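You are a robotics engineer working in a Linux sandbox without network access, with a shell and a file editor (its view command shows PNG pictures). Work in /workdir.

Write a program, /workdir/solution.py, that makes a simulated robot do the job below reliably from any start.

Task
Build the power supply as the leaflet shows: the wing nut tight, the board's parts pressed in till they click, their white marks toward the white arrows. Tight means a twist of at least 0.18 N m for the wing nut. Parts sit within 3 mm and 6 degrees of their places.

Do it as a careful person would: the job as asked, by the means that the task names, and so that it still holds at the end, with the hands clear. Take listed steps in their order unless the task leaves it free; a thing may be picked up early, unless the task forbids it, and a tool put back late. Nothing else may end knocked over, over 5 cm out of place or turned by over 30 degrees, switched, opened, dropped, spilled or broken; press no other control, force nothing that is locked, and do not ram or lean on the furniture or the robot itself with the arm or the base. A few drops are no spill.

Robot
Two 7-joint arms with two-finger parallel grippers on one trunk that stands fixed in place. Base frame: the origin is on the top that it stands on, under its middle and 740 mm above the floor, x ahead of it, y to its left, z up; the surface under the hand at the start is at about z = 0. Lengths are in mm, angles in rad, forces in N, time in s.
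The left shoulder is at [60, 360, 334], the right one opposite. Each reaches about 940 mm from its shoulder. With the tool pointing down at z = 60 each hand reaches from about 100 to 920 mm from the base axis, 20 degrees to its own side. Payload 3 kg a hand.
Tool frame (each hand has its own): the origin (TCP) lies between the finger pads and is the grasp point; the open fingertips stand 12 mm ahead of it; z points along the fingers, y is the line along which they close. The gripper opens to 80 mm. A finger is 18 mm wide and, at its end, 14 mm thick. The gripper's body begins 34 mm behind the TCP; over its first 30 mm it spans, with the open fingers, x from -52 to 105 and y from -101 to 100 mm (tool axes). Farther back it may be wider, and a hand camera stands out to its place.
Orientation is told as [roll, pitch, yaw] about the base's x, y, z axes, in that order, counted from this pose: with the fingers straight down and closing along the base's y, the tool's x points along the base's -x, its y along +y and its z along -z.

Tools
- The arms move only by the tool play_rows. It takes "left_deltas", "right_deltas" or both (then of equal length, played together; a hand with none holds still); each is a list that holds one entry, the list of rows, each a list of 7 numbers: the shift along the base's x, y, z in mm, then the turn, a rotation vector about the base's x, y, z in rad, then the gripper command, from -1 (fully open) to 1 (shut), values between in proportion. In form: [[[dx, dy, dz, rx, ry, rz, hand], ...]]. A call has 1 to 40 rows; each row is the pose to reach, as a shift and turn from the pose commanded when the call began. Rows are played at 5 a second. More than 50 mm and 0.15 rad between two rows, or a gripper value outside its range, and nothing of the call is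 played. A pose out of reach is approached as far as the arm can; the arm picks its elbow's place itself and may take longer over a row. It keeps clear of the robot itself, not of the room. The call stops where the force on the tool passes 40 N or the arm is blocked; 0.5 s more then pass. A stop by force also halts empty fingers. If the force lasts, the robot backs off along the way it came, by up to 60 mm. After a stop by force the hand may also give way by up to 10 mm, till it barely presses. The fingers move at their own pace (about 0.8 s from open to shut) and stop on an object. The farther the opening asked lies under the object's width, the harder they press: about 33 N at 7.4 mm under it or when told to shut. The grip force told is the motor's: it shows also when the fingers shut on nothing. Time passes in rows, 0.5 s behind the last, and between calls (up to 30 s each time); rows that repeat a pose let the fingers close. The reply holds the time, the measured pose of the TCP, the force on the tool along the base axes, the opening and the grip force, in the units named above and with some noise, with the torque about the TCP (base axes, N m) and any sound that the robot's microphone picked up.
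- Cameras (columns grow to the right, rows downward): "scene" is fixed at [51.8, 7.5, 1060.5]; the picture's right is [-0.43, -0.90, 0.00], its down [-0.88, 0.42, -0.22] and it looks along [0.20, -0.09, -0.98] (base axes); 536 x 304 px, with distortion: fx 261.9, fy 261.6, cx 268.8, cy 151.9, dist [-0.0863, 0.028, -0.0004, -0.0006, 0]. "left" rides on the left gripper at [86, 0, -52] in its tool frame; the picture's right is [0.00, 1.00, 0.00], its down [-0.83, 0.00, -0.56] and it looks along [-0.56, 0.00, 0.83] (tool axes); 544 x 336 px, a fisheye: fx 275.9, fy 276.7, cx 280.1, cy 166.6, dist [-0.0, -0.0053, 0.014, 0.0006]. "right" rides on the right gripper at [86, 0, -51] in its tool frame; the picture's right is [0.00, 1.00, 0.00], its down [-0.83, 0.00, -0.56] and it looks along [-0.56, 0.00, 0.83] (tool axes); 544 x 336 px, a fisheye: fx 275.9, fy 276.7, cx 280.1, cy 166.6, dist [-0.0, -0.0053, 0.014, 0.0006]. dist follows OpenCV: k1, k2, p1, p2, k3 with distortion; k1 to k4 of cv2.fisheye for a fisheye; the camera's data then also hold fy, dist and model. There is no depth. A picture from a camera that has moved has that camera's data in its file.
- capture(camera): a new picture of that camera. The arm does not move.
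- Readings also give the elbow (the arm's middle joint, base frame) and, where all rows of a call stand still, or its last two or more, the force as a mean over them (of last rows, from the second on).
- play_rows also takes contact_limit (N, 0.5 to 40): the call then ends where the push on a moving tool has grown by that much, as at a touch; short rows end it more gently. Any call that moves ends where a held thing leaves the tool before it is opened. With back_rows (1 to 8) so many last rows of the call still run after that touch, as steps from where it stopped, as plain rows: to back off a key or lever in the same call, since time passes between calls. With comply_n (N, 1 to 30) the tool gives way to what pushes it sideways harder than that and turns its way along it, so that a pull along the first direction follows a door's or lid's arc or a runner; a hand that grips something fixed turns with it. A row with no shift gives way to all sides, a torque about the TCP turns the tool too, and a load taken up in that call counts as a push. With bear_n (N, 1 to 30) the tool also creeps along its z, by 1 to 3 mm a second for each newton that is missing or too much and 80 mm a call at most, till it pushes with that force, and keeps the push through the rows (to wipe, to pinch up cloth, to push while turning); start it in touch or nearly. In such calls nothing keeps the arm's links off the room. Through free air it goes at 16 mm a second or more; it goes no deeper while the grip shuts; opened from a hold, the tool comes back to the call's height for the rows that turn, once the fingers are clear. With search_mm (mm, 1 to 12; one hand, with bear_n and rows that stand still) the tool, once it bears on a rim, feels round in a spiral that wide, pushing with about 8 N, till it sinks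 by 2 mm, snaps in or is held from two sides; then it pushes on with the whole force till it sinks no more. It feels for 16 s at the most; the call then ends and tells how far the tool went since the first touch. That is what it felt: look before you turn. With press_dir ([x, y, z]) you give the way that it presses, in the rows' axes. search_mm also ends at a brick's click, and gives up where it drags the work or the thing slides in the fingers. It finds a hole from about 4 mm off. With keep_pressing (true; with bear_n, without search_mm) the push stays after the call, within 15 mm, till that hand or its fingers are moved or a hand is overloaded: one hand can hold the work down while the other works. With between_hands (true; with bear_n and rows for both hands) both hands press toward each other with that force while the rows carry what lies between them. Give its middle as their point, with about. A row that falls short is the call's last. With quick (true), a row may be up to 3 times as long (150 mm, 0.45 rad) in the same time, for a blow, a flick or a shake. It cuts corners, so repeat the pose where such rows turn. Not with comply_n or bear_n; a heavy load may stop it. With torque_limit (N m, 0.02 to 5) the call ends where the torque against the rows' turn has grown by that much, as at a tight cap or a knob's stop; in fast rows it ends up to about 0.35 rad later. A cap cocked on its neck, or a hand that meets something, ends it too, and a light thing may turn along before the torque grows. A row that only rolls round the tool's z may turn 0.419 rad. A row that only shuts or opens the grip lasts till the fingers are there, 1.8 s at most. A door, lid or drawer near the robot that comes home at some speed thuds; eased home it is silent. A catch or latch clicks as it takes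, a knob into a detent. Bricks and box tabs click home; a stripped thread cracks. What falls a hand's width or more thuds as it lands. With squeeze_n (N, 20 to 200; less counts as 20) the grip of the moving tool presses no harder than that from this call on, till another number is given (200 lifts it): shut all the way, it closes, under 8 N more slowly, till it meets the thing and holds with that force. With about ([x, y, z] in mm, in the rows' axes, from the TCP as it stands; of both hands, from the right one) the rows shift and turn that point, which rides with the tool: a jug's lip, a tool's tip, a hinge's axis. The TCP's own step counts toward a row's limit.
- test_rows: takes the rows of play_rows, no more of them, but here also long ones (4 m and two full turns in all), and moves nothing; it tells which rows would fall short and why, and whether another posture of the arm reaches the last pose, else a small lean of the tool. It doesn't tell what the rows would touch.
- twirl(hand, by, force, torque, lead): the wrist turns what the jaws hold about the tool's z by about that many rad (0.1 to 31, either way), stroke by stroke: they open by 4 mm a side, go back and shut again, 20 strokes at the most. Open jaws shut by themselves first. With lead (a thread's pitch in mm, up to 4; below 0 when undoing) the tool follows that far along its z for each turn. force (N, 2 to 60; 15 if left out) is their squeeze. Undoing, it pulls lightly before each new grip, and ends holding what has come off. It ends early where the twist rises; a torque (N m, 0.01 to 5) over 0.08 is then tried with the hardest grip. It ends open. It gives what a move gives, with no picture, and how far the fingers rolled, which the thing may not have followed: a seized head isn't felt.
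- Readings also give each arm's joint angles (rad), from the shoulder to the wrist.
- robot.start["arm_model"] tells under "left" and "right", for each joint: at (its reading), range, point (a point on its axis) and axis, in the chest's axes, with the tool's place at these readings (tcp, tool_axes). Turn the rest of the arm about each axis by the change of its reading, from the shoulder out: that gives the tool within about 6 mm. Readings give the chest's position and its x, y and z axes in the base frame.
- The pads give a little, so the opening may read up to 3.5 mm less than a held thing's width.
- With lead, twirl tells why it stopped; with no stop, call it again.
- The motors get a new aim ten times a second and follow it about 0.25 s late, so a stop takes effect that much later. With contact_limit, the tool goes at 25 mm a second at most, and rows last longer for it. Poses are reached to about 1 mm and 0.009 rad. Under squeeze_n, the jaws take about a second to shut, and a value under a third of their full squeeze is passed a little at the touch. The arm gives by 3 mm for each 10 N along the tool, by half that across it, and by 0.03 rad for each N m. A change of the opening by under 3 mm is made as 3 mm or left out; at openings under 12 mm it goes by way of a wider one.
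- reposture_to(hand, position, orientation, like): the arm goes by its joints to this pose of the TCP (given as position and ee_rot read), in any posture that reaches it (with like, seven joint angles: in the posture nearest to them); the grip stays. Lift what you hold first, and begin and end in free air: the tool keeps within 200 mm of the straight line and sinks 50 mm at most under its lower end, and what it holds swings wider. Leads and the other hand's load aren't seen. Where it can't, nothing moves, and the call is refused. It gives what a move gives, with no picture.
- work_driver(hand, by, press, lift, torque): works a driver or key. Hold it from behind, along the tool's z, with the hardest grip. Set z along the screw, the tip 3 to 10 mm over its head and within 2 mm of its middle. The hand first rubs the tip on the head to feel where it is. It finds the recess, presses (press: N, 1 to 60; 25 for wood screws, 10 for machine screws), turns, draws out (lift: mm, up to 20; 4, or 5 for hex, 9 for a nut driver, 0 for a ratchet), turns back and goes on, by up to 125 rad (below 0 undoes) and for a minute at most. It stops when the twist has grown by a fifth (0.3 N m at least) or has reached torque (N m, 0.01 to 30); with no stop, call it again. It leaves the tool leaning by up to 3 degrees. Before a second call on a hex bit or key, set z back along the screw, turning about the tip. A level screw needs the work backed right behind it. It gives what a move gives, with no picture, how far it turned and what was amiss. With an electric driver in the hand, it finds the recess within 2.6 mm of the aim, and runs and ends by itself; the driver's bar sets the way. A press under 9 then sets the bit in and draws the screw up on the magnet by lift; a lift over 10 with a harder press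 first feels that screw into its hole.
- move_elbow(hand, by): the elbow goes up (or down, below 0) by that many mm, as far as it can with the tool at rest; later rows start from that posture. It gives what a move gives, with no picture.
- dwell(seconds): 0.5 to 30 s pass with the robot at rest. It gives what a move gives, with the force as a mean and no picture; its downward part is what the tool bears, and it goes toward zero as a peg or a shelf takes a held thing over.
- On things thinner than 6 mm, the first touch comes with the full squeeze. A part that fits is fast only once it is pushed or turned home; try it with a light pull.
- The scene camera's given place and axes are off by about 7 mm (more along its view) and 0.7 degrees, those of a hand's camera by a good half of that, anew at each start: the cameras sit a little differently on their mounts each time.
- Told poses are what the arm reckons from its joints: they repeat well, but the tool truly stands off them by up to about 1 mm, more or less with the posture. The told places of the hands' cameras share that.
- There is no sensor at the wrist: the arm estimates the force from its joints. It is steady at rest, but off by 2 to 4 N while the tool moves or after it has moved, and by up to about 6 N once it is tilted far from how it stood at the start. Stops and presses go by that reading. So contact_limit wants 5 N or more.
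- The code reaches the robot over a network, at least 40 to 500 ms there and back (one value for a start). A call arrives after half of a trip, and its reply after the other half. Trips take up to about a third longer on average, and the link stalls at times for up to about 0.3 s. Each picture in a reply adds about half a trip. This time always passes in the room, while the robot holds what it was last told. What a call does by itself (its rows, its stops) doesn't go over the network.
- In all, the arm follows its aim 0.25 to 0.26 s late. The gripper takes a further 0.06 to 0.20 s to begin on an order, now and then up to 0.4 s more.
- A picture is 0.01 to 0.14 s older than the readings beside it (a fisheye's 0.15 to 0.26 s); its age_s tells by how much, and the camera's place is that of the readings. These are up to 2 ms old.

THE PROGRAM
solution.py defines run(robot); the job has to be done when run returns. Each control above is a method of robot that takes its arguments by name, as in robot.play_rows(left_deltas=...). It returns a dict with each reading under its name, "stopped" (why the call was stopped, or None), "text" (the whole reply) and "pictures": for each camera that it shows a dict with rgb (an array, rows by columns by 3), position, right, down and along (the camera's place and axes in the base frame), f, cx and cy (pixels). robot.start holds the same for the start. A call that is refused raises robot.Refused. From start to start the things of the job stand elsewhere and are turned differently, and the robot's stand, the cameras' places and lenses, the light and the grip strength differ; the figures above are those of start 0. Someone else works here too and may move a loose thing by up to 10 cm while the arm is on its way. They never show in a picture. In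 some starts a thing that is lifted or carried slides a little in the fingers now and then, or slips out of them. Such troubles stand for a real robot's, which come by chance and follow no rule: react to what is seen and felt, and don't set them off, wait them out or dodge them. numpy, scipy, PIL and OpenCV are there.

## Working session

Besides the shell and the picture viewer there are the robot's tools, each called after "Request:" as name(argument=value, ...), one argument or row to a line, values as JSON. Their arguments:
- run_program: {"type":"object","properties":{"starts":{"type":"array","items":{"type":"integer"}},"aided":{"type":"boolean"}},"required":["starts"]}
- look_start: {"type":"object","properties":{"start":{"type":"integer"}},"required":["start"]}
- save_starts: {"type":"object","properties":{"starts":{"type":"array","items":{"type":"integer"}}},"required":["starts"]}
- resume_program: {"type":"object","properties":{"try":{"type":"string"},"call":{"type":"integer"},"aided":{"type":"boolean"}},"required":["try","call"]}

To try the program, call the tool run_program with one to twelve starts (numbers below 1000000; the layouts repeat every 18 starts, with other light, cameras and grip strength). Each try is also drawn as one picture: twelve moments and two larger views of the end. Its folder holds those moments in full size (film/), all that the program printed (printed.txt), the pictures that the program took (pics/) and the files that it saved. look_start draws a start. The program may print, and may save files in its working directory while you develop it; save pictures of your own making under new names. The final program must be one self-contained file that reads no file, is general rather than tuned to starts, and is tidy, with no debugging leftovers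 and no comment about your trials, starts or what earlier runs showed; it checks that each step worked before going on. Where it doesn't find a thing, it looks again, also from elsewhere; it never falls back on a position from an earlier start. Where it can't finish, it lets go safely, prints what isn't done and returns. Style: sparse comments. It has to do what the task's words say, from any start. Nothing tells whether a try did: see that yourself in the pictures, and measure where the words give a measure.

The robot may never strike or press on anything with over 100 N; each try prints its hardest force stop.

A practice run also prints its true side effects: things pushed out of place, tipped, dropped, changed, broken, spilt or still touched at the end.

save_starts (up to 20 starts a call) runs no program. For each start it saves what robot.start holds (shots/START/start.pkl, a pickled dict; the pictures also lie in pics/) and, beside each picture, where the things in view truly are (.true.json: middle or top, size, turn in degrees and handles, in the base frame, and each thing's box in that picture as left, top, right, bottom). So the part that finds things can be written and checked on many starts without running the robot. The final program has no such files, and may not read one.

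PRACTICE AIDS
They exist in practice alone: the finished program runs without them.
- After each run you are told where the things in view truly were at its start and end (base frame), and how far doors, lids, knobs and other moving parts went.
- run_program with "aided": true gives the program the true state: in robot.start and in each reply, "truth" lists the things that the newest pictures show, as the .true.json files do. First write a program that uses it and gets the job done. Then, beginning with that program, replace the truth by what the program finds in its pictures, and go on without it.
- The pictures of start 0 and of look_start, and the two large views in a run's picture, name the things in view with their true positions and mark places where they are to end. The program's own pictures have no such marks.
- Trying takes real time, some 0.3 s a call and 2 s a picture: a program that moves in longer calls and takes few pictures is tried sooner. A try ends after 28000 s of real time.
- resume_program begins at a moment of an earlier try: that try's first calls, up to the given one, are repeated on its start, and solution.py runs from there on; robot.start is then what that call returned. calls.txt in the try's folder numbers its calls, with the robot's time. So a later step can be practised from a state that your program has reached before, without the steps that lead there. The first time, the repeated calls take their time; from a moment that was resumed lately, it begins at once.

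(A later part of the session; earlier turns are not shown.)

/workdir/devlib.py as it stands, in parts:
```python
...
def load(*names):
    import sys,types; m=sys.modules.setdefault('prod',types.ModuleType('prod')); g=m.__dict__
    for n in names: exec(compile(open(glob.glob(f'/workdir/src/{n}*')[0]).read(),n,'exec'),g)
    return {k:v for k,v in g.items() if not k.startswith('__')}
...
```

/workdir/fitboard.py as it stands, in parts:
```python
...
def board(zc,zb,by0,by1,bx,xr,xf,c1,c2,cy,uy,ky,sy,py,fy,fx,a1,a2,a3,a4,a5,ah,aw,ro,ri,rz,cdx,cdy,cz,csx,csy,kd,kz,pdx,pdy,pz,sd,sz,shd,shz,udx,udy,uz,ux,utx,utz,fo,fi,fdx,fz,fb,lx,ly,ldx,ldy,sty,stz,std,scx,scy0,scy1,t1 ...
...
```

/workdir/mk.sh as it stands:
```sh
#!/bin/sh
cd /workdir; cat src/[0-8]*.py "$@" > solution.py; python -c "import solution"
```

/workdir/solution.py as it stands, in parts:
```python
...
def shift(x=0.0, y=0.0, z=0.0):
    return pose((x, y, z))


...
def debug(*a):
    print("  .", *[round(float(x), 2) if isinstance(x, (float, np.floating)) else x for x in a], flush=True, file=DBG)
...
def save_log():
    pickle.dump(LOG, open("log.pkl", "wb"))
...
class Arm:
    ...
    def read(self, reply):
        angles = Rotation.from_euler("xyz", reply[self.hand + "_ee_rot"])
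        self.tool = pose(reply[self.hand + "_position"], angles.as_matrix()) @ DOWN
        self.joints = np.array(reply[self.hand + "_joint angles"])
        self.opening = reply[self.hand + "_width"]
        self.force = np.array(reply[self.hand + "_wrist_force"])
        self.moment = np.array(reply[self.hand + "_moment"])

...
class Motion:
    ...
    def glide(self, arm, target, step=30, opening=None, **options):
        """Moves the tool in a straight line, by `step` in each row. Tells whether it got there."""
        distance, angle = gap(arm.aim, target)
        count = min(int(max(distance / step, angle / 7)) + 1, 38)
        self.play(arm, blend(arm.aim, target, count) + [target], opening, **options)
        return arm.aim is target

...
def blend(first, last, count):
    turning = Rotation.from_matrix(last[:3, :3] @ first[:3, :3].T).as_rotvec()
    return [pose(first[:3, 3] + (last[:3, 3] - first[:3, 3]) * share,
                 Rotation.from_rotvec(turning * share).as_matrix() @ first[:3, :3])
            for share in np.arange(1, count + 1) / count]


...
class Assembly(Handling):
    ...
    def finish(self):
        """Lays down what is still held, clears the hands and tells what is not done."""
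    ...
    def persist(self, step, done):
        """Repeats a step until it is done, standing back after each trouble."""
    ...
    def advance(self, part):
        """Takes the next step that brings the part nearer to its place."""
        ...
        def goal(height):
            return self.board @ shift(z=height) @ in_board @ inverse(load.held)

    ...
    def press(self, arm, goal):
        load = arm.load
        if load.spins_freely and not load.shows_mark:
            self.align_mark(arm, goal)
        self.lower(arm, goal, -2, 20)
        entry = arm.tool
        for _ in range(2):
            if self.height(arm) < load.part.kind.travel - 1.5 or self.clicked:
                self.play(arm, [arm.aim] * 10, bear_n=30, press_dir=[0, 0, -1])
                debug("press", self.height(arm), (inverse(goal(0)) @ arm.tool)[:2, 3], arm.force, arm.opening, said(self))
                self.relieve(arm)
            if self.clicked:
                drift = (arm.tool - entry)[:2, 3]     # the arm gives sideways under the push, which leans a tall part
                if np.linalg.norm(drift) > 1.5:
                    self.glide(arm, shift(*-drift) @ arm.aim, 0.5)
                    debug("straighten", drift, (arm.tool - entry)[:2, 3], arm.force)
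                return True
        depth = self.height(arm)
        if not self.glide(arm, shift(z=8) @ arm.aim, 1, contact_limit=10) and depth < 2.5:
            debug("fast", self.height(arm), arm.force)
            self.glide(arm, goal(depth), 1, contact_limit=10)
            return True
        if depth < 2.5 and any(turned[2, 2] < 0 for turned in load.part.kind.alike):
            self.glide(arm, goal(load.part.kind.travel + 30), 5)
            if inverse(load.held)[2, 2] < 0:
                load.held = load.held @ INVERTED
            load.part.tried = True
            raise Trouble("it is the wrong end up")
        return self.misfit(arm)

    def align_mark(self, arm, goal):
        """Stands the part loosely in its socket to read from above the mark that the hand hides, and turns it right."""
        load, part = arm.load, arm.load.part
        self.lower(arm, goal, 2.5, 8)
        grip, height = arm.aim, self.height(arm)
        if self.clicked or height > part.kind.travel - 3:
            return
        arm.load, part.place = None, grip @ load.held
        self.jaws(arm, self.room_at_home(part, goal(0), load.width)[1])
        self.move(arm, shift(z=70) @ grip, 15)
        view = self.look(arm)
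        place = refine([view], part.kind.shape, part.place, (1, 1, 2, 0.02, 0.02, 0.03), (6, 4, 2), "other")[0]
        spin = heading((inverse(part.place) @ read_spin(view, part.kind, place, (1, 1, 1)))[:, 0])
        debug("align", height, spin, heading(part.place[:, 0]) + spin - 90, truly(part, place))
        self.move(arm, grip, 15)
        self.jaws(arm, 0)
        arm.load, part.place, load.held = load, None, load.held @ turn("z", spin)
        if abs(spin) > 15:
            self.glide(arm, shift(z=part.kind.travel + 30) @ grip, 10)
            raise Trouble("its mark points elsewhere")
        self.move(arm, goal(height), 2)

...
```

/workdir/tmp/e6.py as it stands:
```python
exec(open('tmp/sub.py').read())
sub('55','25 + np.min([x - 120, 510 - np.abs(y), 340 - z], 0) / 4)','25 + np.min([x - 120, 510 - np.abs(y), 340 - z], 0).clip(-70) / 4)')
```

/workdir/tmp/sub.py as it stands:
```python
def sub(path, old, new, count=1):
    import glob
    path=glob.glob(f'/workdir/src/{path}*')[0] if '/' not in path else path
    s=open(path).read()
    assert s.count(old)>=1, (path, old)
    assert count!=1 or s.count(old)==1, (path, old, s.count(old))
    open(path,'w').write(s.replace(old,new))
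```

```bash
cd /workdir && for s in 37 49 34 12 5 11; do echo "--- $s"; grep "plan\|grip\|TROUBLE\|drag\|\. stopped \|inspect\|fitted\|straighten\|press" runs/034_start$s/dbg.txt | cut -c1-150; done
```

```text
--- 37
  . inspect card 2 0.85 2.65 [ 402.28 -265.55   35.1 ] 0.37 (array([ 2.28, -0.55,  0.1 ]), -98.0, 2)
  . plan plan_fitting right (1, 180, 0) [ 0. -0.  5.] 0.0 57
  . grip 43.5 44 [ 0.64 -0.11  0.24  0.11  0.12  0.18] 38.2
  . inspect card 2 0.84 4.86 [ 576.98 -490.5     1.1 ] 90.06 (array([-0.02,  0.5 , -1.9 ]), -58.0, 90)
  . inspect card 2 0.84 4.71 [ 576.73 -489.91    1.38] 90.27 (array([-0.27,  1.09, -1.62]), -58.0, 90)
  . plan plan_handover right (1, 0, -90) [-11.5   0.   -7. ] 2.81 57
  . grip 42.8 44 [ 0.07  0.22 -0.01 -0.09  0.03  0.18] 37.7
  . TROUBLE it slipped out of the jaws
  . inspect card 2 0.84 4.84 [ 574.79 -477.75    1.39] 89.77 (array([ 0.79, -0.75, -1.61]), -58.0, 90)
  . inspect card 2 0.87 4.9 [ 574.1  -477.36    1.  ] 90.36 (array([ 0.1 , -0.36, -2.  ]), -58.0, 90)
  . plan plan_handover right (2, 0, -90) [-13.5   0.   -8. ] 3.78 46.7
  . grip 32.6 33.7 [ 0.83 -0.24 -0.32  0.16 -0.18 -0.03] 38.4
  . grip 43.2 44 [ 0.31  0.18  0.12  0.07 -0.06 -0.19] 38.4
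  . press -2.41 [-6.87 -0.47] [-0.4  6.2 29. ] 43.2 ['heard: snap']
  . straighten [ 7.1 -0.5] [ 0.3 -0.3] [ 8.2 -0.5  5.2]
  . fitted 0.71 0.27 0.73 [-0.22 -0.11 -0.1   0.06  0.61 -0.4 ] (array([2.32, 1.09, 0.05]), -90.0, 1)
  . inspect relay 2 0.64 2.37 [ 265.01 -374.27   13.45] 89.99 (array([-0.99,  0.73, -0.55]), 73.0, 90)
  . plan plan_handover right (0, 270, 140) [-0.   -2.25  5.52] 0.62 40.5
  . grip 27.5 27.5 [-0.02  0.1  -0.04  0.23 -0.36  0.31] 38.3
  . grip 27.2 27.5 [-0.22  0.09  0.14  0.21  0.37 -0.72] 38.3
  . press 0.67 [ 1.61 -0.3 ] [-9.6  7.5 29.7] 27.2 ['heard: snap']
  . straighten [1.5 0.1] [1.4 0.1] [0.  0.3 1. ]
  . fitted 0.74 0.8 0.74 [ 0.01  0.1   0.8   0.66  0.33 -0.09] (array([ 0.24,  0.27, -0.4 ]), -90.0, 0)
--- 49
  . inspect card 2 0.83 3.11 [ 265.03 -383.65   33.82] 1.16 (array([ 2.03,  0.35, -1.18]), -85.0, 2)
  . plan plan_fitting right (0, 270, 20) [-0.   -0.51 23.41] 2.58 14.7
  . grip 0.8 1.7 [-0.44 -0.4   0.37 -0.28 -0.15 -0.19] 43.1
  . inspect card 2 0.81 4.46 [210.97 272.63   4.08] 90.15 (array([1.97, 0.63, 1.08]), -37.0, 99)
  . inspect card 2 0.83 4.64 [208.98 272.53   4.17] 100.21 (array([-0.02,  0.53,  1.17]), -37.0, 99)
  . plan plan_moving left (1, 180, -120, -35) [ 9.96 -0.   -8.75] 3.4 67
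  . grip 0.0 54 [3.87 4.07 7.02 0.36 0.15 0.2 ] 0.0
  . TROUBLE the jaws did not close on it as they should
  . inspect card 2 0.16 -0.44 [237.16 245.98  31.17] 133.25 (array([-22.84,  25.98,  28.17]), -79.0, 90)
  . TROUBLE it is not where it was
  . inspect card 2 0.75 5.48 [260.34 217.87   4.6 ] 90.51 (array([ 0.34, -2.13,  1.6 ]), -79.0, 90)
  . inspect card 2 0.85 3.94 [261.03 218.04   5.79] 90.26 (array([ 1.03, -1.96,  2.79]), -79.0, 90)
  . plan plan_handover left (1, 180, -90) [ 8.5 -0.  -7. ] 0.86 57
  . grip 42.8 44 [-0.17  0.22  0.41 -0.55 -0.44 -0.2 ] 43.2
  . grip 43.2 44 [ 0.23  0.48 -0.13 -0.22  0.26  0.02] 43.1
  . press -1.36 [-0.7   0.77] [-3.7  0.2 28.9] 43.2 ['stops so far: 1, the hardest at 41 N']
  . straighten [ 2.  -0.8] [ 1.7 -0.6] [-0.9 -2.3  3.1]
  . fitted 0.81 0.44 2.6 [ 0.19  0.38  0.12  0.09  2.59 -0.26] (array([2.47, 0.49, 0.18]), -90.0, 3)
  . inspect relay 2 0.78 2.29 [158.32 -59.42  13.93] 90.01 (array([-0.68,  0.58, -0.07]), -71.0, 90)
  . plan plan_handover right (0, 90, -100) [-0.   -1.48 -2.06] 0.02 40.5
  . TROUBLE it has gone
  . inspect relay 2 0.44 -1.29 [187.98 -31.39  30.44] 125.15 (array([111.98,  57.61,  16.44]), -76.0, 90)
  . TROUBLE it is not where it was
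  . inspect relay 2 0.8 2.18 [ 74.6  -88.63  12.91] 89.81 (array([-1.4 ,  0.37, -1.09]), -76.0, 90)
  . inspect relay 2 0.8 2.32 [ 75.19 -88.32  13.6 ] 89.87 (array([-0.81,  0.68, -0.4 ]), -76.0, 90)
  . plan plan_handover right (0, 90, -100) [-0.   -1.48 -2.06] 0.03 40.5
  . grip 27.5 27.5 [ 0.47  0.27 -0.5   0.05  0.23  0.47] 43.4
  . grip 27.2 27.5 [ 0.08  0.34 -0.17 -0.03  0.22  0.04] 43.3
  . press 0.58 [-0.21 -0.09] [-7.9  9.9 30.2] 27.2 ['heard: snap', 'stops so far: 1, the hardest at 41 N']
  . fitted 0.86 0.67 0.98 [ 0.09 -0.27  0.6   0.39 -0.88  0.17] (array([-0.58,  0.15, -0.18]), -90.0, 0)
--- 34
  . inspect card 2 0.86 2.67 [ 275.36 -266.58   35.62] 0.34 (array([ 1.36, -0.58,  0.62]), -92.0, 2)
  . plan plan_fitting right (0, 90, 0) [-0.  -0.  19.5] 0.06 14.7
  . grip 0.7 1.7 [ 0.12  0.56  0.26  0.19 -0.08 -0.1 ] 40.0
  . inspect card 2 0.71 4.33 [173.64 168.88   0.99] 90.3 (array([-0.36,  0.88, -2.01]), -60.0, 90)
  . inspect card 2 0.83 4.68 [173.82 168.21   1.11] 90.27 (array([-0.18,  0.21, -1.89]), -60.0, 90)
  . plan plan_handover left (1, 0, -90) [-11.5   0.  -17. ] 4.86 57
  . TROUBLE it has gone
  . inspect card 2 0.17 -0.48 [147.93 147.01  18.62] 31.49 (array([36.93,  6.01, 15.62]), -63.0, 90)
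  . TROUBLE it is not where it was
  . inspect card 2 0.85 4.26 [109.65 140.73   1.66] 90.43 (array([-1.35, -0.27, -1.34]), -63.0, 90)
  . inspect card 2 0.87 4.9 [110.31 140.69   0.82] 90.03 (array([-0.69, -0.31, -2.18]), -63.0, 90)
  . plan plan_handover left (2, 0, -90) [-13.5   0.   -8. ] 3.78 46.7
  . grip 32.7 33.7 [ 0.12  0.52 -0.09 -0.11  0.24 -0.06] 39.7
  . grip 43.2 44 [ 0.21  0.12 -0.54 -0.04 -0.07 -0.14] 39.6
  . press -1.76 [-4.44  0.48] [-6.5 -7.2 29.7] 43.2 ['heard: snap']
  . straighten [4.3 0.4] [2.  0.4] [ 4.7 -2.1  3.6]
  . fitted 0.67 0.85 2.77 [ 0.47  0.36  0.62 -0.24  2.71 -0.53] (array([1.22, 0.6 , 0.53]), -90.0, 4)
  . inspect relay 2 0.76 2.19 [463.64 -62.97  13.6 ] 90.05 (array([ 0.64,  0.03, -0.4 ]), -98.0, 90)
  . plan plan_moving right (1, 0, 10) [ 1.65 -1.36  0.  ] 0.02 48.8
  . grip 35.4 35.8 [0.6  0.18 0.13 0.19 0.13 0.06] 40.3
  . inspect relay 2 0.72 2.17 [160.1  139.12  13.73] 90.1 (array([ 0.1 ,  0.12, -0.27]), -89.0, 90)
  . plan plan_handover left (0, 90, -120) [-0.   -3.9  -2.05] 0.22 40.5
  . grip 27.4 27.5 [ 0.35  0.38  0.15 -0.14  0.03 -0.15] 40.0
  . grip 27.1 27.5 [ 0.33 -0.12  0.57  0.14 -0.14 -0.06] 40.3
  . press 0.26 [ 0.6 -0.7] [-13.8  -7.7  29.8] 27.1 ['heard: snap']
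  . fitted 0.81 1.14 0.72 [-0.05  0.05  1.14  0.22 -0.35  0.59] (array([ 0.45,  0.39, -0.12]), -90.0, 0)
--- 12
  . inspect card 2 0.85 2.71 [ 309.56 -266.93   35.15] 0.21 (array([2.56, 0.07, 0.15]), -90.0, 2)
  . plan plan_fitting right (1, 180, 0) [ 0. -0.  5.] 0.0 57
  . grip 43.5 44 [-0.05 -0.08 -0.01  0.23  0.11  0.13] 40.0
  . inspect card 2 0.87 4.95 [ 534.5  -492.14    0.77] 90.19 (array([ 0.5 , -0.14, -2.23]), -60.0, 90)
  . inspect card 2 0.87 4.51 [ 534.34 -491.8     0.56] 90.21 (array([ 0.34,  0.2 , -2.44]), -60.0, 90)
  . plan plan_handover right (2, 0, -90) [-13.5   0.   -8. ] 3.78 46.7
  . grip 32.7 33.7 [ 0.09  0.07  0.1   0.12  0.08 -0.27] 39.5
  . grip 43.2 44 [0.86 0.   0.44 0.4  0.24 0.  ] 40.0
  . TROUBLE it slipped out of the jaws
  . inspect card 2 0.69 1.64 [185.95  69.7   20.42] 90.5 (array([1.95, 1.7 , 0.42]), 22.0, 90)
  . inspect card 2 0.49 0.6 [183.98  72.91  20.91] 27.22 (array([-0.02,  4.91,  0.91]), 22.0, 90)
  . plan plan_fitting left (1, 180, 0) [ 0.  -0.  21.5] 0.5 57
  . TROUBLE it has gone
  . inspect card 2 0.47 0.72 [185.38  69.14  20.24] 82.66 (array([1.38, 1.14, 0.24]), 22.0, 90)
  . plan plan_moving left (0, 90, 50) [ 0.    1.15 24.96] 3.06 14.7
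  . grip 0.8 1.7 [ 0.22  0.32 -0.07  0.06  0.35  0.58] 39.7
  . inspect card 2 0.77 5.47 [462.43 414.73   4.98] 90.03 (array([-0.57, -0.27,  1.98]), 97.0, 90)
  . plan plan_handover left (1, 180, -90) [ 9.5 -0.  -7. ] 1.4 57
  . grip 42.9 44 [ 0.19  0.03 -0.44 -0.21  0.27 -0.06] 39.6
  . TROUBLE it slipped out of the jaws
  . inspect card 2 0.88 5.27 [330.35 -16.45  23.71] 69.44 (array([-0.65,  0.55, -2.29]), 62.0, 70)
  . inspect card 2 0.82 4.74 [330.45 -16.44  23.72] 68.75 (array([-0.55,  0.56, -2.28]), 62.0, 70)
  . plan plan_handover right (2, 0, -90) [-13.5   0.    4. ] 4.97 40.7
  . grip 32.7 33.7 [ 0.48 -0.43  0.34 -0.01 -0.27  0.21] 39.8
  . grip 0.8 1.7 [ 0.08  0.46 -0.    0.04  0.09 -0.12] 39.7
  . press -1.58 [-0.41  0.07] [-6.5  7.5 31.9] 0.8 []
  . straighten [ 1.5 -0.9] [ 0.6 -0.8] [-1.4 -2.3  0.9]
  . fitted 0.7 0.84 0.39 [-0.39 -0.53  0.51 -0.38 -0.04  0.09] (array([3.02, 0.12, 0.35]), -90.0, 1)
  . inspect relay 2 0.74 2.26 [448.08  80.79  13.93] 90.63 (array([ 0.08,  0.79, -0.07]), 104.0, 90)
  . plan plan_handover left (0, 90, -120) [-0.   -9.96 12.45] 0.37 40.5
  . grip 27.3 27.5 [ 0.63 -0.27 -0.15 -0.39 -0.11 -0.17] 39.9
  . grip 27.3 27.5 [-0.42  0.21 -0.48 -0.01  0.15 -0.13] 40.2
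  . press 0.17 [-0.04 -0.04] [-8.4 -5.8 30.7] 27.3 []
  . fitted 0.85 0.7 1.43 [ 0.02 -0.23  0.66 -0.71 -1.11 -0.55] (array([-0.06,  0.37, -0.51]), -90.0, 0)
--- 5
  . inspect card 2 0.78 1.69 [ 359.97 -316.07   34.57] 0.5 (array([ 2.97, -0.07, -0.43]), -90.0, 2)
  . plan plan_fitting right (1, 0, 20) [0.51 0.   8.41] 2.1 57
  . grip 43.5 44 [ 0.13  0.33 -0.26 -0.03  0.04 -0.37] 44.1
  . inspect card 2 0.72 4.71 [223.47  71.49   0.56] 89.75 (array([ 0.47, -0.51, -2.44]), -55.0, 90)
  . inspect card 2 0.71 4.45 [223.85  71.06   1.41] 89.59 (array([ 0.85, -0.94, -1.59]), -55.0, 90)
  . plan plan_handover left (1, 0, -90) [-11.5   0.   -7. ] 2.81 57
  . grip 37.7 44 [-0.09  0.3   0.62  0.12  0.61  0.08] 43.5
  . TROUBLE the jaws did not close on it as they should
  . inspect card 2 0.76 4.6 [222.26  73.01   0.97] 89.82 (array([ 0.26, -0.99, -2.03]), -55.0, 90)
  . plan plan_handover left (2, 0, -90) [-13.5   0.   -8. ] 3.78 46.7
  . grip 32.8 33.7 [-0.29 -0.16  0.25  0.66  0.11 -0.26] 43.3
  . grip 43.2 44 [-0.27  0.14  0.53 -0.05 -0.05 -0.09] 44.0
  . press -1.4 [-4.03  0.68] [-5.3 -4.7 28.1] 43.2 ['heard: snap', 'stops so far: 1, the hardest at 40 N']
  . straighten [4.2 0.3] [2.7 0.1] [9.2 3.3 0.2]
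  . fitted 0.84 0.73 4.04 [ 0.54  0.26  0.43 -0.1   4.03 -0.22] (array([0.51, 0.36, 0.41]), -90.0, 4)
  . inspect relay 2 0.78 2.46 [ 535.63 -450.69   14.01] 90.31 (array([-0.37,  0.31,  0.01]), -32.0, 90)
  . plan plan_handover right (0, 90, -100) [-0.   -1.48 -2.06] 0.02 40.5
  . grip 27.3 27.5 [-0.83 -0.22  0.27 -0.04  0.11 -0.26] 44.7
  . grip 27.3 27.5 [ 0.59  0.11 -0.61 -0.13  0.2   0.44] 43.5
  . press 0.49 [-0.11  0.  ] [1.8 0.6 3.6] 27.3 ['heard: snap', 'stops so far: 2, the hardest at 40 N', 'stopped in row 4 (left hand): the force on th
  . fitted 0.8 0.93 0.97 [-0.19 -0.27  0.87 -0.14 -0.95  0.07] (array([ 0.78, -0.56,  0.34]), -90.0, 0)
--- 11
  . inspect card 2 0.86 2.67 [ 259.38 -266.83   34.55] 0.59 (array([ 2.38,  0.17, -0.45]), -90.0, 2)
  . plan plan_fitting left (1, 180, 0) [ 0. -0.  5.] 0.0 57
  . grip 43.3 44 [ 0.15  0.25  0.07  0.05  0.1  -0.  ] 38.7
  . inspect card 2 0.84 4.29 [476.92 410.08   0.73] 90.32 (array([-0.08,  0.08, -2.27]), -59.0, 90)
  . inspect card 2 0.87 4.92 [476.98 409.85   0.47] 90.58 (array([-0.02, -0.15, -2.53]), -59.0, 90)
  . plan plan_handover left (2, 0, -90) [-13.5   0.   -8. ] 3.78 46.7
  . grip 32.8 33.7 [-0.42 -0.03  1.06  0.08 -0.18  0.02] 38.8
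  . grip 43.1 44 [0.18 0.01 0.12 0.35 0.15 0.04] 38.8
  . press -1.74 [-3.26 -0.06] [-5.  -6.8 30.6] 43.3 []
  . straighten [4.  0.4] [1.5 0.3] [6.4 3.9 0.6]
  . fitted 0.86 0.06 2.64 [ 0.02  0.01  0.06 -0.14  2.55 -0.68] (array([2.23, 0.29, 0.12]), -90.0, 2)
  . inspect relay 2 0.87 1.36 [ 186.77 -220.28   13.49] 89.73 (array([-0.23,  0.72, -0.51]), 88.0, 90)
  . plan plan_handover right (0, 270, 140) [-0.   -7.39  9.39] 0.63 40.5
  . grip 27.5 27.5 [ 0.24  0.09 -0.49  0.38 -0.55  0.09] 38.7
  . grip 27.3 27.5 [ 0.57  0.15  0.44  0.12  0.12 -0.11] 39.1
  . press 0.41 [ 0.9 -0.5] [-8.9  9.6 29. ] 27.3 ['heard: snap']
  . fitted 0.79 0.72 1.4 [-0.05 -0.01  0.72  0.6  -1.2  -0.39] (array([-0.66, -0.11, -0.37]), -90.0, 0)
```

```bash
cd /workdir && cat > tmp/e1.py <<'E'
exec(open('tmp/sub.py').read())
sub('80','''        entry = arm.tool
''','')
sub('80','''                drift = (arm.tool - entry)[:2, 3]     # the arm gives sideways under the push, which leans a tall part
                if np.linalg.norm(drift) > 1.5:
                    self.glide(arm, shift(*-drift) @ arm.aim, 0.5)
                    debug("straighten", drift, (arm.tool - entry)[:2, 3], arm.force)
''','''                if load.part.name == "card":
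                    self.straighten(arm, goal)
''')
sub('80','''    def align_mark(self, arm, goal):''','''    def straighten(self, arm, goal):
        """Takes back what the arm gave sideways under the push, since the card leans with it in its slot."""
        across = self.board[:3, 0]
        for _ in range(3):
            drift = (arm.tool - goal(0))[:3, 3] @ across
            if abs(drift) > 1.2 and abs(arm.force @ across) < 13:
                self.glide(arm, shift(*-drift * across) @ arm.aim, 0.5)
                debug("straighten", drift, (arm.tool - goal(0))[:2, 3], arm.force)

    def align_mark(self, arm, goal):''')
E
python tmp/e1.py; cat > exp6.py <<'E'

import traceback, resource
class Drill(Assembly):
    def play(self, arm, targets, opening=None, **options):
        if options.get("bear_n") == 30:
            targets = blend(arm.aim, shift(self.random.choice([-3,3])) @ arm.aim, len(targets))
        return super().play(arm, targets, opening, **options)
def run(robot):
    t0=time.time(); c=Drill(robot)
    c.parts = [c.parts[6], c.parts[11]] + c.parts[:6] + c.parts[7:11]
    try:
        c.persist(c.survey, lambda: c.first_views)
        for part in c.parts[:2]:
            debug("==", part.name, round(time.process_time()), c.reply["time"])
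            c.persist(lambda: c.advance(part), lambda: part.fitted is not None)
    except Exception: print(traceback.format_exc())
    finally:
        c.finish()
        save_log()
    print('end',time.time()-t0,time.process_time(),c.reply['time'],resource.getrusage(resource.RUSAGE_SELF).ru_maxrss//1024)
E
./mk.sh exp6.py; python -c "import ast;ast.parse(open('/workdir/solution.py').read())"
```

```text
(no output)
```

Request:
run_program(
  starts=[37,49,34,12,5,11],
  aided=true,
)

```text
start 37: the program ran to its end; ended at 332 s after 183 calls; force stops 0; side effects: none; picture: runs/035_start37/film.png
truly, at the start (base frame, mm): transformer seat middle [465.0, 452.0, 8.0], turned 172.0 degrees; toroid transformer middle [196.0, 138.0, 14.0], turned -172.0 degrees; clamp disc middle [427.0, 262.0, 8.0], turned 26.0 degrees; wing nut middle [607.0, 292.0, 7.0], turned 82.0 degrees; can capacitor middle [607.0, -318.0, 13.0], turned -22.0 degrees; can capacitor middle [516.0, -355.0, 13.0], turned -137.0 degrees; regulator card middle [400.0, -265.0, 35.0], turned -98.0 degrees; heat sink middle [372.0, -451.0, 11.0], turned 170.0 degrees; cartridge fuse middle [255.0, -150.0, 5.0], turned 30.0 degrees; plug-in relay middle [266.0, -375.0, 14.0], turned 73.0 degrees; pointer knob middle [530.0, -259.0, 10.0], turned 169.0 degrees; terminal plug middle [530.0, -163.0, 8.0], turned 162.0 degrees; parts holder middle [399.0, -293.0, 11.0], turned -98.0 degrees; power supply leaflet middle [662.0, 2.0, 133.0], turned -89.0 degrees; power supply chassis middle [385.0, 20.0, 30.0], turned -90.0 degrees
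truly, at the end (base frame, mm): transformer seat middle [465.0, 452.0, 8.0], turned 172.0 degrees; toroid transformer middle [196.0, 138.0, 14.0], turned -172.0 degrees; clamp disc middle [427.0, 262.0, 8.0], turned 26.0 degrees; wing nut middle [607.0, 292.0, 7.0], turned 82.0 degrees; can capacitor middle [607.0, -318.0, 13.0], turned -22.0 degrees; can capacitor middle [516.0, -355.0, 13.0], turned -137.0 degrees; regulator card middle [419.0, -50.0, 41.0], turned -90.0 degrees; heat sink middle [372.0, -451.0, 11.0], turned 170.0 degrees; cartridge fuse middle [255.0, -150.0, 5.0], turned 30.0 degrees; plug-in relay middle [266.0, -375.0, 14.0], turned 73.0 degrees; pointer knob middle [530.0, -259.0, 10.0], turned 169.0 degrees; terminal plug middle [349.0, -104.0, 31.0], turned -90.0 degrees
Not done: seat (not fitted), toroid (not fitted), disc (not fitted), nut (not fitted), capacitor (not fitted), capacitor (not fitted), sink (not fitted), fuse (not fitted), relay (not fitted), knob (not fitted)
end 282.2395350933075 71.676590233 332.3 310

start 49: the program ran to its end; ended at 334 s after 181 calls; force stops 0; side effects: none; picture: runs/035_start49/film.png
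truly, at the start (base frame, mm): transformer seat middle [237.0, 163.0, 8.0], turned 129.0 degrees; toroid transformer middle [376.0, 171.0, 14.0], turned -98.0 degrees; clamp disc middle [153.0, 58.0, 8.0], turned 165.0 degrees; wing nut middle [519.0, 315.0, 7.0], turned -152.0 degrees; can capacitor middle [344.0, -284.0, 13.0], turned 46.0 degrees; can capacitor middle [395.0, -559.0, 13.0], turned -10.0 degrees; regulator card middle [263.0, -384.0, 35.0], turned -85.0 degrees; heat sink middle [378.0, -369.0, 11.0], turned -92.0 degrees; cartridge fuse middle [446.0, -439.0, 5.0], turned 117.0 degrees; plug-in relay middle [159.0, -60.0, 14.0], turned -71.0 degrees; pointer knob middle [460.0, -337.0, 10.0], turned -156.0 degrees; terminal plug middle [245.0, -576.0, 8.0], turned 158.0 degrees; power supply leaflet middle [527.0, -35.0, 133.0], turned -88.0 degrees; power supply chassis middle [285.0, -80.0, 30.0], turned -90.0 degrees; parts holder middle [268.0, -412.0, 11.0], turned -85.0 degrees
truly, at the end (base frame, mm): transformer seat middle [237.0, 163.0, 8.0], turned 129.0 degrees; toroid transformer middle [376.0, 171.0, 14.0], turned -98.0 degrees; clamp disc middle [153.0, 58.0, 8.0], turned 165.0 degrees; wing nut middle [519.0, 315.0, 7.0], turned -152.0 degrees; can capacitor middle [344.0, -284.0, 13.0], turned 46.0 degrees; can capacitor middle [429.0, -618.0, 13.0], turned -89.0 degrees; regulator card middle [319.0, -150.0, 41.0], turned -90.0 degrees; heat sink middle [378.0, -369.0, 11.0], turned -92.0 degrees; cartridge fuse middle [446.0, -439.0, 5.0], turned 117.0 degrees; plug-in relay middle [159.0, -60.0, 14.0], turned -71.0 degrees; pointer knob middle [460.0, -337.0, 10.0], turned -156.0 degrees; terminal plug middle [249.0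, -204.0, 31.0], turned -89.0 degrees
Not done: seat (not fitted), toroid (not fitted), disc (not fitted), nut (not fitted), capacitor (not fitted), capacitor (not fitted), sink (not fitted), fuse (not fitted), relay (not fitted), knob (not fitted)
end 269.20922112464905 53.320983721 334.2 310

start 34: the program ran to its end; ended at 380 s after 206 calls; force stops 0; side effects: none; picture: runs/035_start34/film.png
truly, at the start (base frame, mm): transformer seat middle [285.0, 374.0, 8.0], turned 159.0 degrees; toroid transformer middle [467.0, 280.0, 14.0], turned -99.0 degrees; clamp disc middle [492.0, 385.0, 8.0], turned 162.0 degrees; wing nut middle [384.0, 234.0, 7.0], turned -22.0 degrees; can capacitor middle [433.0, -270.0, 13.0], turned 168.0 degrees; can capacitor middle [442.0, 76.0, 13.0], turned -166.0 degrees; regulator card middle [274.0, -266.0, 35.0], turned -92.0 degrees; heat sink middle [554.0, -196.0, 11.0], turned -77.0 degrees; cartridge fuse middle [464.0, -327.0, 5.0], turned 164.0 degrees; plug-in relay middle [463.0, -63.0, 14.0], turned -98.0 degrees; pointer knob middle [420.0, -460.0, 10.0], turned -151.0 degrees; terminal plug middle [321.0, -218.0, 8.0], turned 150.0 degrees; power supply leaflet middle [618.0, 96.0, 133.0], turned -90.0 degrees; power supply chassis middle [335.0, 20.0, 30.0], turned -90.0 degrees; parts holder middle [275.0, -294.0, 11.0], turned -92.0 degrees
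truly, at the end (base frame, mm): transformer seat middle [285.0, 374.0, 8.0], turned 159.0 degrees; toroid transformer middle [467.0, 280.0, 14.0], turned -99.0 degrees; clamp disc middle [492.0, 385.0, 8.0], turned 162.0 degrees; wing nut middle [384.0, 234.0, 7.0], turned -22.0 degrees; can capacitor middle [433.0, -270.0, 13.0], turned 168.0 degrees; can capacitor middle [442.0, 76.0, 13.0], turned -166.0 degrees; regulator card middle [369.0, -50.0, 41.0], turned -90.0 degrees; heat sink middle [554.0, -196.0, 11.0], turned -77.0 degrees; plug-in relay middle [463.0, -63.0, 14.0], turned -98.0 degrees; pointer knob middle [420.0, -460.0, 10.0], turned -151.0 degrees; terminal plug middle [299.0, -104.0, 31.0], turned -90.0 degrees
Not done: seat (not fitted), toroid (not fitted), disc (not fitted), nut (not fitted), capacitor (not fitted), capacitor (not fitted), sink (not fitted), fuse (not fitted), relay (not fitted), knob (not fitted)
end 306.69600319862366 70.154057803 380.3 311

start 12: the program ran to its end; ended at 340 s after 183 calls; force stops 0; side effects: none; picture: runs/035_start12/film.png
truly, at the start (base frame, mm): transformer seat middle [470.0, 257.0, 8.0], turned 76.0 degrees; toroid transformer middle [147.0, 75.0, 14.0], turned -115.0 degrees; clamp disc middle [305.0, 338.0, 8.0], turned 49.0 degrees; wing nut middle [305.0, 224.0, 7.0], turned -91.0 degrees; can capacitor middle [405.0, -196.0, 13.0], turned 121.0 degrees; can capacitor middle [403.0, -269.0, 13.0], turned 99.0 degrees; regulator card middle [307.0, -267.0, 35.0], turned -90.0 degrees; heat sink middle [207.0, -125.0, 11.0], turned -81.0 degrees; cartridge fuse middle [251.0, -306.0, 5.0], turned -82.0 degrees; plug-in relay middle [448.0, 80.0, 14.0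], turned 104.0 degrees; pointer knob middle [417.0, -381.0, 10.0], turned 138.0 degrees; terminal plug middle [446.0, -35.0, 8.0], turned 164.0 degrees; power supply leaflet middle [617.0, -26.0, 133.0], turned -92.0 degrees; power supply chassis middle [335.0, 20.0, 30.0], turned -90.0 degrees
truly, at the end (base frame, mm): transformer seat middle [470.0, 257.0, 8.0], turned 76.0 degrees; toroid transformer middle [147.0, 75.0, 14.0], turned -115.0 degrees; clamp disc middle [305.0, 338.0, 8.0], turned 49.0 degrees; wing nut middle [305.0, 224.0, 7.0], turned -91.0 degrees; can capacitor middle [405.0, -196.0, 13.0], turned 121.0 degrees; can capacitor middle [403.0, -269.0, 13.0], turned 99.0 degrees; regulator card middle [368.0, -50.0, 41.0], turned -90.0 degrees; heat sink middle [207.0, -125.0, 11.0], turned -81.0 degrees; cartridge fuse middle [251.0, -306.0, 5.0], turned -82.0 degrees; plug-in relay middle [448.0, 80.0, 14.0], turned 104.0 degrees; terminal plug middle [298.0, -104.0, 31.0], turned -90.0 degrees
Not done: seat (not fitted), toroid (not fitted), disc (not fitted), nut (not fitted), capacitor (not fitted), capacitor (not fitted), sink (not fitted), fuse (not fitted), relay (not fitted), knob (not fitted)
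end 291.53951120376587 64.720061225 339.5 314

start 5: the program ran to its end; ended at 333 s after 156 calls; force stops 0; side effects: none; picture: runs/035_start5/film.png
truly, at the start (base frame, mm): transformer seat middle [207.0, 229.0, 8.0], turned 120.0 degrees; toroid transformer middle [634.0, 255.0, 14.0], turned -22.0 degrees; clamp disc middle [421.0, 231.0, 8.0], turned 20.0 degrees; wing nut middle [348.0, 172.0, 7.0], turned 151.0 degrees; can capacitor middle [235.0, -334.0, 13.0], turned 40.0 degrees; can capacitor middle [545.0, -388.0, 13.0], turned 52.0 degrees; regulator card middle [357.0, -316.0, 35.0], turned -90.0 degrees; heat sink middle [467.0, -228.0, 11.0], turned 105.0 degrees; cartridge fuse middle [294.0, -508.0, 5.0], turned -121.0 degrees; plug-in relay middle [536.0, -451.0, 14.0], turned -32.0 degrees; pointer knob middle [293.0, -378.0, 10.0], turned 29.0 degrees; terminal plug middle [264.0, -240.0, 8.0], turned 166.0 degrees; power supply leaflet middle [662.0, -74.0, 133.0], turned -89.0 degrees; parts holder middle [360.0, -344.0, 11.0], turned -90.0 degrees; power supply chassis middle [385.0, -30.0, 30.0], turned -90.0 degrees
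truly, at the end (base frame, mm): toroid transformer middle [634.0, 255.0, 14.0], turned -22.0 degrees; clamp disc middle [421.0, 231.0, 8.0], turned 20.0 degrees; wing nut middle [348.0, 172.0, 7.0], turned 151.0 degrees; can capacitor middle [235.0, -334.0, 13.0], turned 40.0 degrees; can capacitor middle [545.0, -388.0, 13.0], turned 52.0 degrees; regulator card middle [419.0, -100.0, 41.0], turned -90.0 degrees; heat sink middle [467.0, -228.0, 11.0], turned 105.0 degrees; cartridge fuse middle [294.0, -508.0, 5.0], turned -121.0 degrees; plug-in relay middle [536.0, -451.0, 14.0], turned -32.0 degrees; pointer knob middle [293.0, -378.0, 10.0], turned 29.0 degrees; terminal plug middle [349.0, -154.0, 31.0], turned -90.0 degrees
Not done: seat (not fitted), toroid (not fitted), disc (not fitted), nut (not fitted), capacitor (not fitted), capacitor (not fitted), sink (not fitted), fuse (not fitted), relay (not fitted), knob (not fitted)
end 253.71987748146057 51.290829715 332.4 312

start 11: the program ran to its end; ended at 382 s after 197 calls; force stops 0; side effects: none; picture: runs/035_start11/film.png
truly, at the start (base frame, mm): transformer seat middle [525.0, 260.0, 8.0], turned 55.0 degrees; toroid transformer middle [150.0, 178.0, 14.0], turned -3.0 degrees; clamp disc middle [325.0, 247.0, 8.0], turned -71.0 degrees; wing nut middle [345.0, 452.0, 7.0], turned 176.0 degrees; can capacitor middle [111.0, -62.0, 13.0], turned 112.0 degrees; can capacitor middle [122.0, -153.0, 13.0], turned -40.0 degrees; regulator card middle [257.0, -267.0, 35.0], turned -90.0 degrees; heat sink middle [411.0, -207.0, 11.0], turned -119.0 degrees; cartridge fuse middle [432.0, -95.0, 5.0], turned 48.0 degrees; plug-in relay middle [187.0, -221.0, 14.0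], turned 88.0 degrees; pointer knob middle [322.0, -353.0, 10.0], turned -1.0 degrees; terminal plug middle [310.0, -278.0, 8.0], turned 8.0 degrees; power supply leaflet middle [562.0, -74.0, 133.0], turned -90.0 degrees
truly, at the end (base frame, mm): transformer seat middle [525.0, 260.0, 8.0], turned 55.0 degrees; toroid transformer middle [150.0, 178.0, 14.0], turned -3.0 degrees; clamp disc middle [325.0, 247.0, 8.0], turned -71.0 degrees; wing nut middle [345.0, 452.0, 7.0], turned 176.0 degrees; can capacitor middle [111.0, -62.0, 13.0], turned 112.0 degrees; can capacitor middle [122.0, -153.0, 13.0], turned -40.0 degrees; regulator card middle [319.0, -50.0, 41.0], turned -90.0 degrees; heat sink middle [411.0, -207.0, 11.0], turned -119.0 degrees; cartridge fuse middle [432.0, -95.0, 5.0], turned 48.0 degrees; plug-in relay middle [187.0, -221.0, 14.0], turned 88.0 degrees; pointer knob middle [322.0, -353.0, 10.0], turned -1.0 degrees; terminal plug middle [249.0, -104.0, 31.0], turned -90.0 degrees
Not done: seat (not fitted), toroid (not fitted), disc (not fitted), nut (not fitted), capacitor (not fitted), capacitor (not fitted), sink (not fitted), fuse (not fitted), relay (not fitted), knob (not fitted)
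end 285.4665024280548 61.196177675 381.9 313
```

```bash
cd /workdir && for s in 37 49 34 12 5 11; do echo "--- $s"; grep "plan\|TROUBLE\|drag\|\. stopped \|fitted\|straighten\|press" runs/035_start$s/dbg.txt | cut -c1-150; done
```

```text
--- 37
  . plan plan_fitting right (1, 180, 0) [ 0.  -0.   6.5] 0.0 57
  . press -0.6 [ 0.2  -0.54] [-3.1 -5.7 29.8] 43.5 ['heard: snap']
  . fitted 0.87 0.61 0.08 [ 0.    0.23 -0.57  0.04 -0.    0.07] (array([2.38, 0.78, 0.02]), -90.0, 0)
  . plan plan_moving right (3, 0, 90) [ 5.5 -0.   0. ] 0.14 39
  . plan plan_handover right (2, 180, -90) [  5.5  -0.  -12.9] 1.01 33.6
  . press 0.14 [ 1.48 -0.13] [-11.3  10.3  31. ] 13.9 []
  . fitted 0.7 0.62 0.78 [-0.31 -0.54 -0.02  0.62  0.31 -0.36] (array([ 0.37,  0.31, -0.08]), -90.0, 0)
--- 49
  . plan plan_fitting right (0, 270, 20) [-0.   -0.51 23.41] 2.58 14.7
  . press -1.21 [-0.5   1.17] [-4.1  0.5 30.1] 0.8 ['heard: snap']
  . fitted 0.71 0.27 1.15 [ 0.26  0.02 -0.06 -0.01  1.14 -0.15] (array([ 2.19,  0.34, -0.17]), -90.0, 1)
  . plan plan_handover right (2, 180, -80) [  7.39  -0.   -13.6 ] 1.76 33.6
  . press 0.58 [ 0.9  -0.77] [ 2.3 10.1 30.7] 23.0 []
  . fitted 0.72 1.26 0.27 [ 0.14 -0.35  1.21  0.18  0.07  0.19] (array([-0.97,  0.18,  0.24]), -89.0, 1)
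--- 34
  . plan plan_fitting right (1, 180, 0) [ 0. -0.  5.] 0.0 57
  . press -0.92 [-0.18 -0.07] [ 0.4 -8.3 27.1] 43.5 []
  . fitted 0.88 0.56 0.76 [-0.32  0.26  0.38  0.23 -0.69  0.22] (array([3.49, 0.32, 0.05]), -90.0, 1)
  . plan plan_moving right (3, 0, 130) [ 8.04  8.75 -0.  ] 1.48 39
  . plan plan_handover left (2, 180, -90) [  5.5  -0.  -12.9] 1.01 33.6
  . press 0.78 [0.31 0.54] [ 6.3 -6.2 28.3] 14.0 []
  . fitted 0.68 0.38 0.79 [-0.22  0.21  0.23  0.4  -0.32  0.6 ] (array([0.34, 0.63, 0.03]), -90.0, 1)
--- 12
  . plan plan_fitting right (1, 0, 0) [-0.  0.  5.] 0.0 57
  . press -0.27 [1.28 0.64] [-2.8 -7.7 29.8] 43.5 []
  . straighten -1.39 [-1.29  0.64] [ 1.2 -3.3  8. ]
  . straighten -1.29 [-1.19  0.64] [-2.3 -2.5  8.9]
  . fitted 0.83 1.08 0.63 [-0.51  0.5  -0.81  0.21  0.52 -0.3 ] (array([3.18, 0.03, 0.25]), -90.0, 1)
  . plan plan_moving right (3, 180, -90) [ 5.5 -6.   0. ] 0.14 39
  . plan plan_handover right (2, 180, -90) [  5.5  -0.  -12.9] 1.01 33.6
  . press 0.18 [1.15 1.  ] [ 1.9  8.8 28.1] 14.0 []
  . fitted 0.69 0.9 0.93 [-0.77 -0.44 -0.1   0.25 -0.82  0.36] (array([0.93, 0.01, 0.17]), -90.0, 2)
--- 5
  . plan plan_fitting right (1, 0, 20) [0.51 0.   8.41] 2.1 57
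  . press -0.14 [-1.35  0.26] [-10.3  -4.7  28.7] 43.5 []
  . straighten 1.39 [1.29 0.17] [ 0.7 -0.3  4.4]
  . straighten 1.29 [1.19 0.17] [4.2 0.6 3.2]
  . fitted 0.81 1.46 0.64 [ 0.85  0.25  1.16 -0.56 -0.12 -0.28] (array([1.63, 0.42, 0.3 ]), -90.0, 2)
  . plan plan_handover right (2, 180, -80) [  7.39  -0.   -13.6 ] 1.76 33.6
  . press -0.26 [-0.03 -0.26] [-12.8  11.1  30.5] 22.9 []
  . fitted 0.77 0.88 1.46 [ 0.19 -0.2   0.84  0.61  1.28  0.32] (array([ 0.39, -0.21,  0.65]), -90.0, 1)
--- 11
  . plan plan_fitting left (1, 180, 0) [ 0. -0.  5.] 0.0 57
  . press -0.66 [0.05 0.44] [ 0.3  9.8 30.6] 43.3 []
  . fitted 0.89 0.45 0.3 [-0.02 -0.2  -0.41  0.17 -0.05 -0.24] (array([ 1.38, -0.26, -0.33]), -90.0, 0)
  . plan plan_moving right (3, 180, -50) [ 8.81  0.61 -0.  ] 1.01 39
  . plan plan_handover right (2, 180, -90) [  5.5  -0.  -12.9] 1.01 33.6
  . press 0.33 [ 1.61 -0.38] [ 1.7 10.2 30.3] 14.1 []
  . fitted 0.76 0.51 0.39 [-0.31 -0.37 -0.15 -0.2  -0.2  -0.27] (array([-0.56, -0.12,  0.05]), -90.0, 0)
```

```bash
cd /workdir && python fin.py && wc solution.py && head -40 solution.py && grep -n "debug\|TAG\|truth\|open(" solution.py; cp solution.py old/final_a.py; cp -r src old/src12
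```

```text
lines 2563 unused [] long []
odds_table {'row'}
  2563  16304 134331 solution.py
"""Builds the power supply with two arms, guided by the hand cameras. Lengths are in mm."""
from contextlib import suppress
from dataclasses import dataclass, field
from functools import cache, cached_property, partial

import cv2
import numpy as np
from scipy import ndimage
from scipy.optimize import least_squares, linear_sum_assignment
from scipy.spatial.transform import Rotation

HANDS = ("left", "right")
UP = np.array([0.0, 0.0, 1.0])


class Failure(Exception):
    """The job cannot be finished."""


class Trouble(Exception):
    """A step did not work."""


class Lost(Trouble):
    """A part is not where it was thought to be."""


class Refusal(Trouble):
    """The robot did not take a call."""


# ---------------------------------------------------------------- poses (4 x 4 matrices)

def pose(position=(0, 0, 0), axes=np.eye(3)):
    result = np.eye(4)
    result[:3, :3], result[:3, 3] = axes, position
    return result


def shift(x=0.0, y=0.0, z=0.0):
208:OCTAGON = np.array([(1, -1), (1, -1), (1, 1), (1, 1), (-1, 1), (-1, 1), (-1, -1), (-1, -1)])
209:PALM = (Shape(9).prism(OCTAGON * np.array([(17, 102), (22, 50), (22, 50), (17, 102)] * 2), -48, -34, "other")
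210:        .prism(OCTAGON * np.array([(19, 103), (31, 30), (31, 30), (19, 103)] * 2), -104, -48, "other")
```

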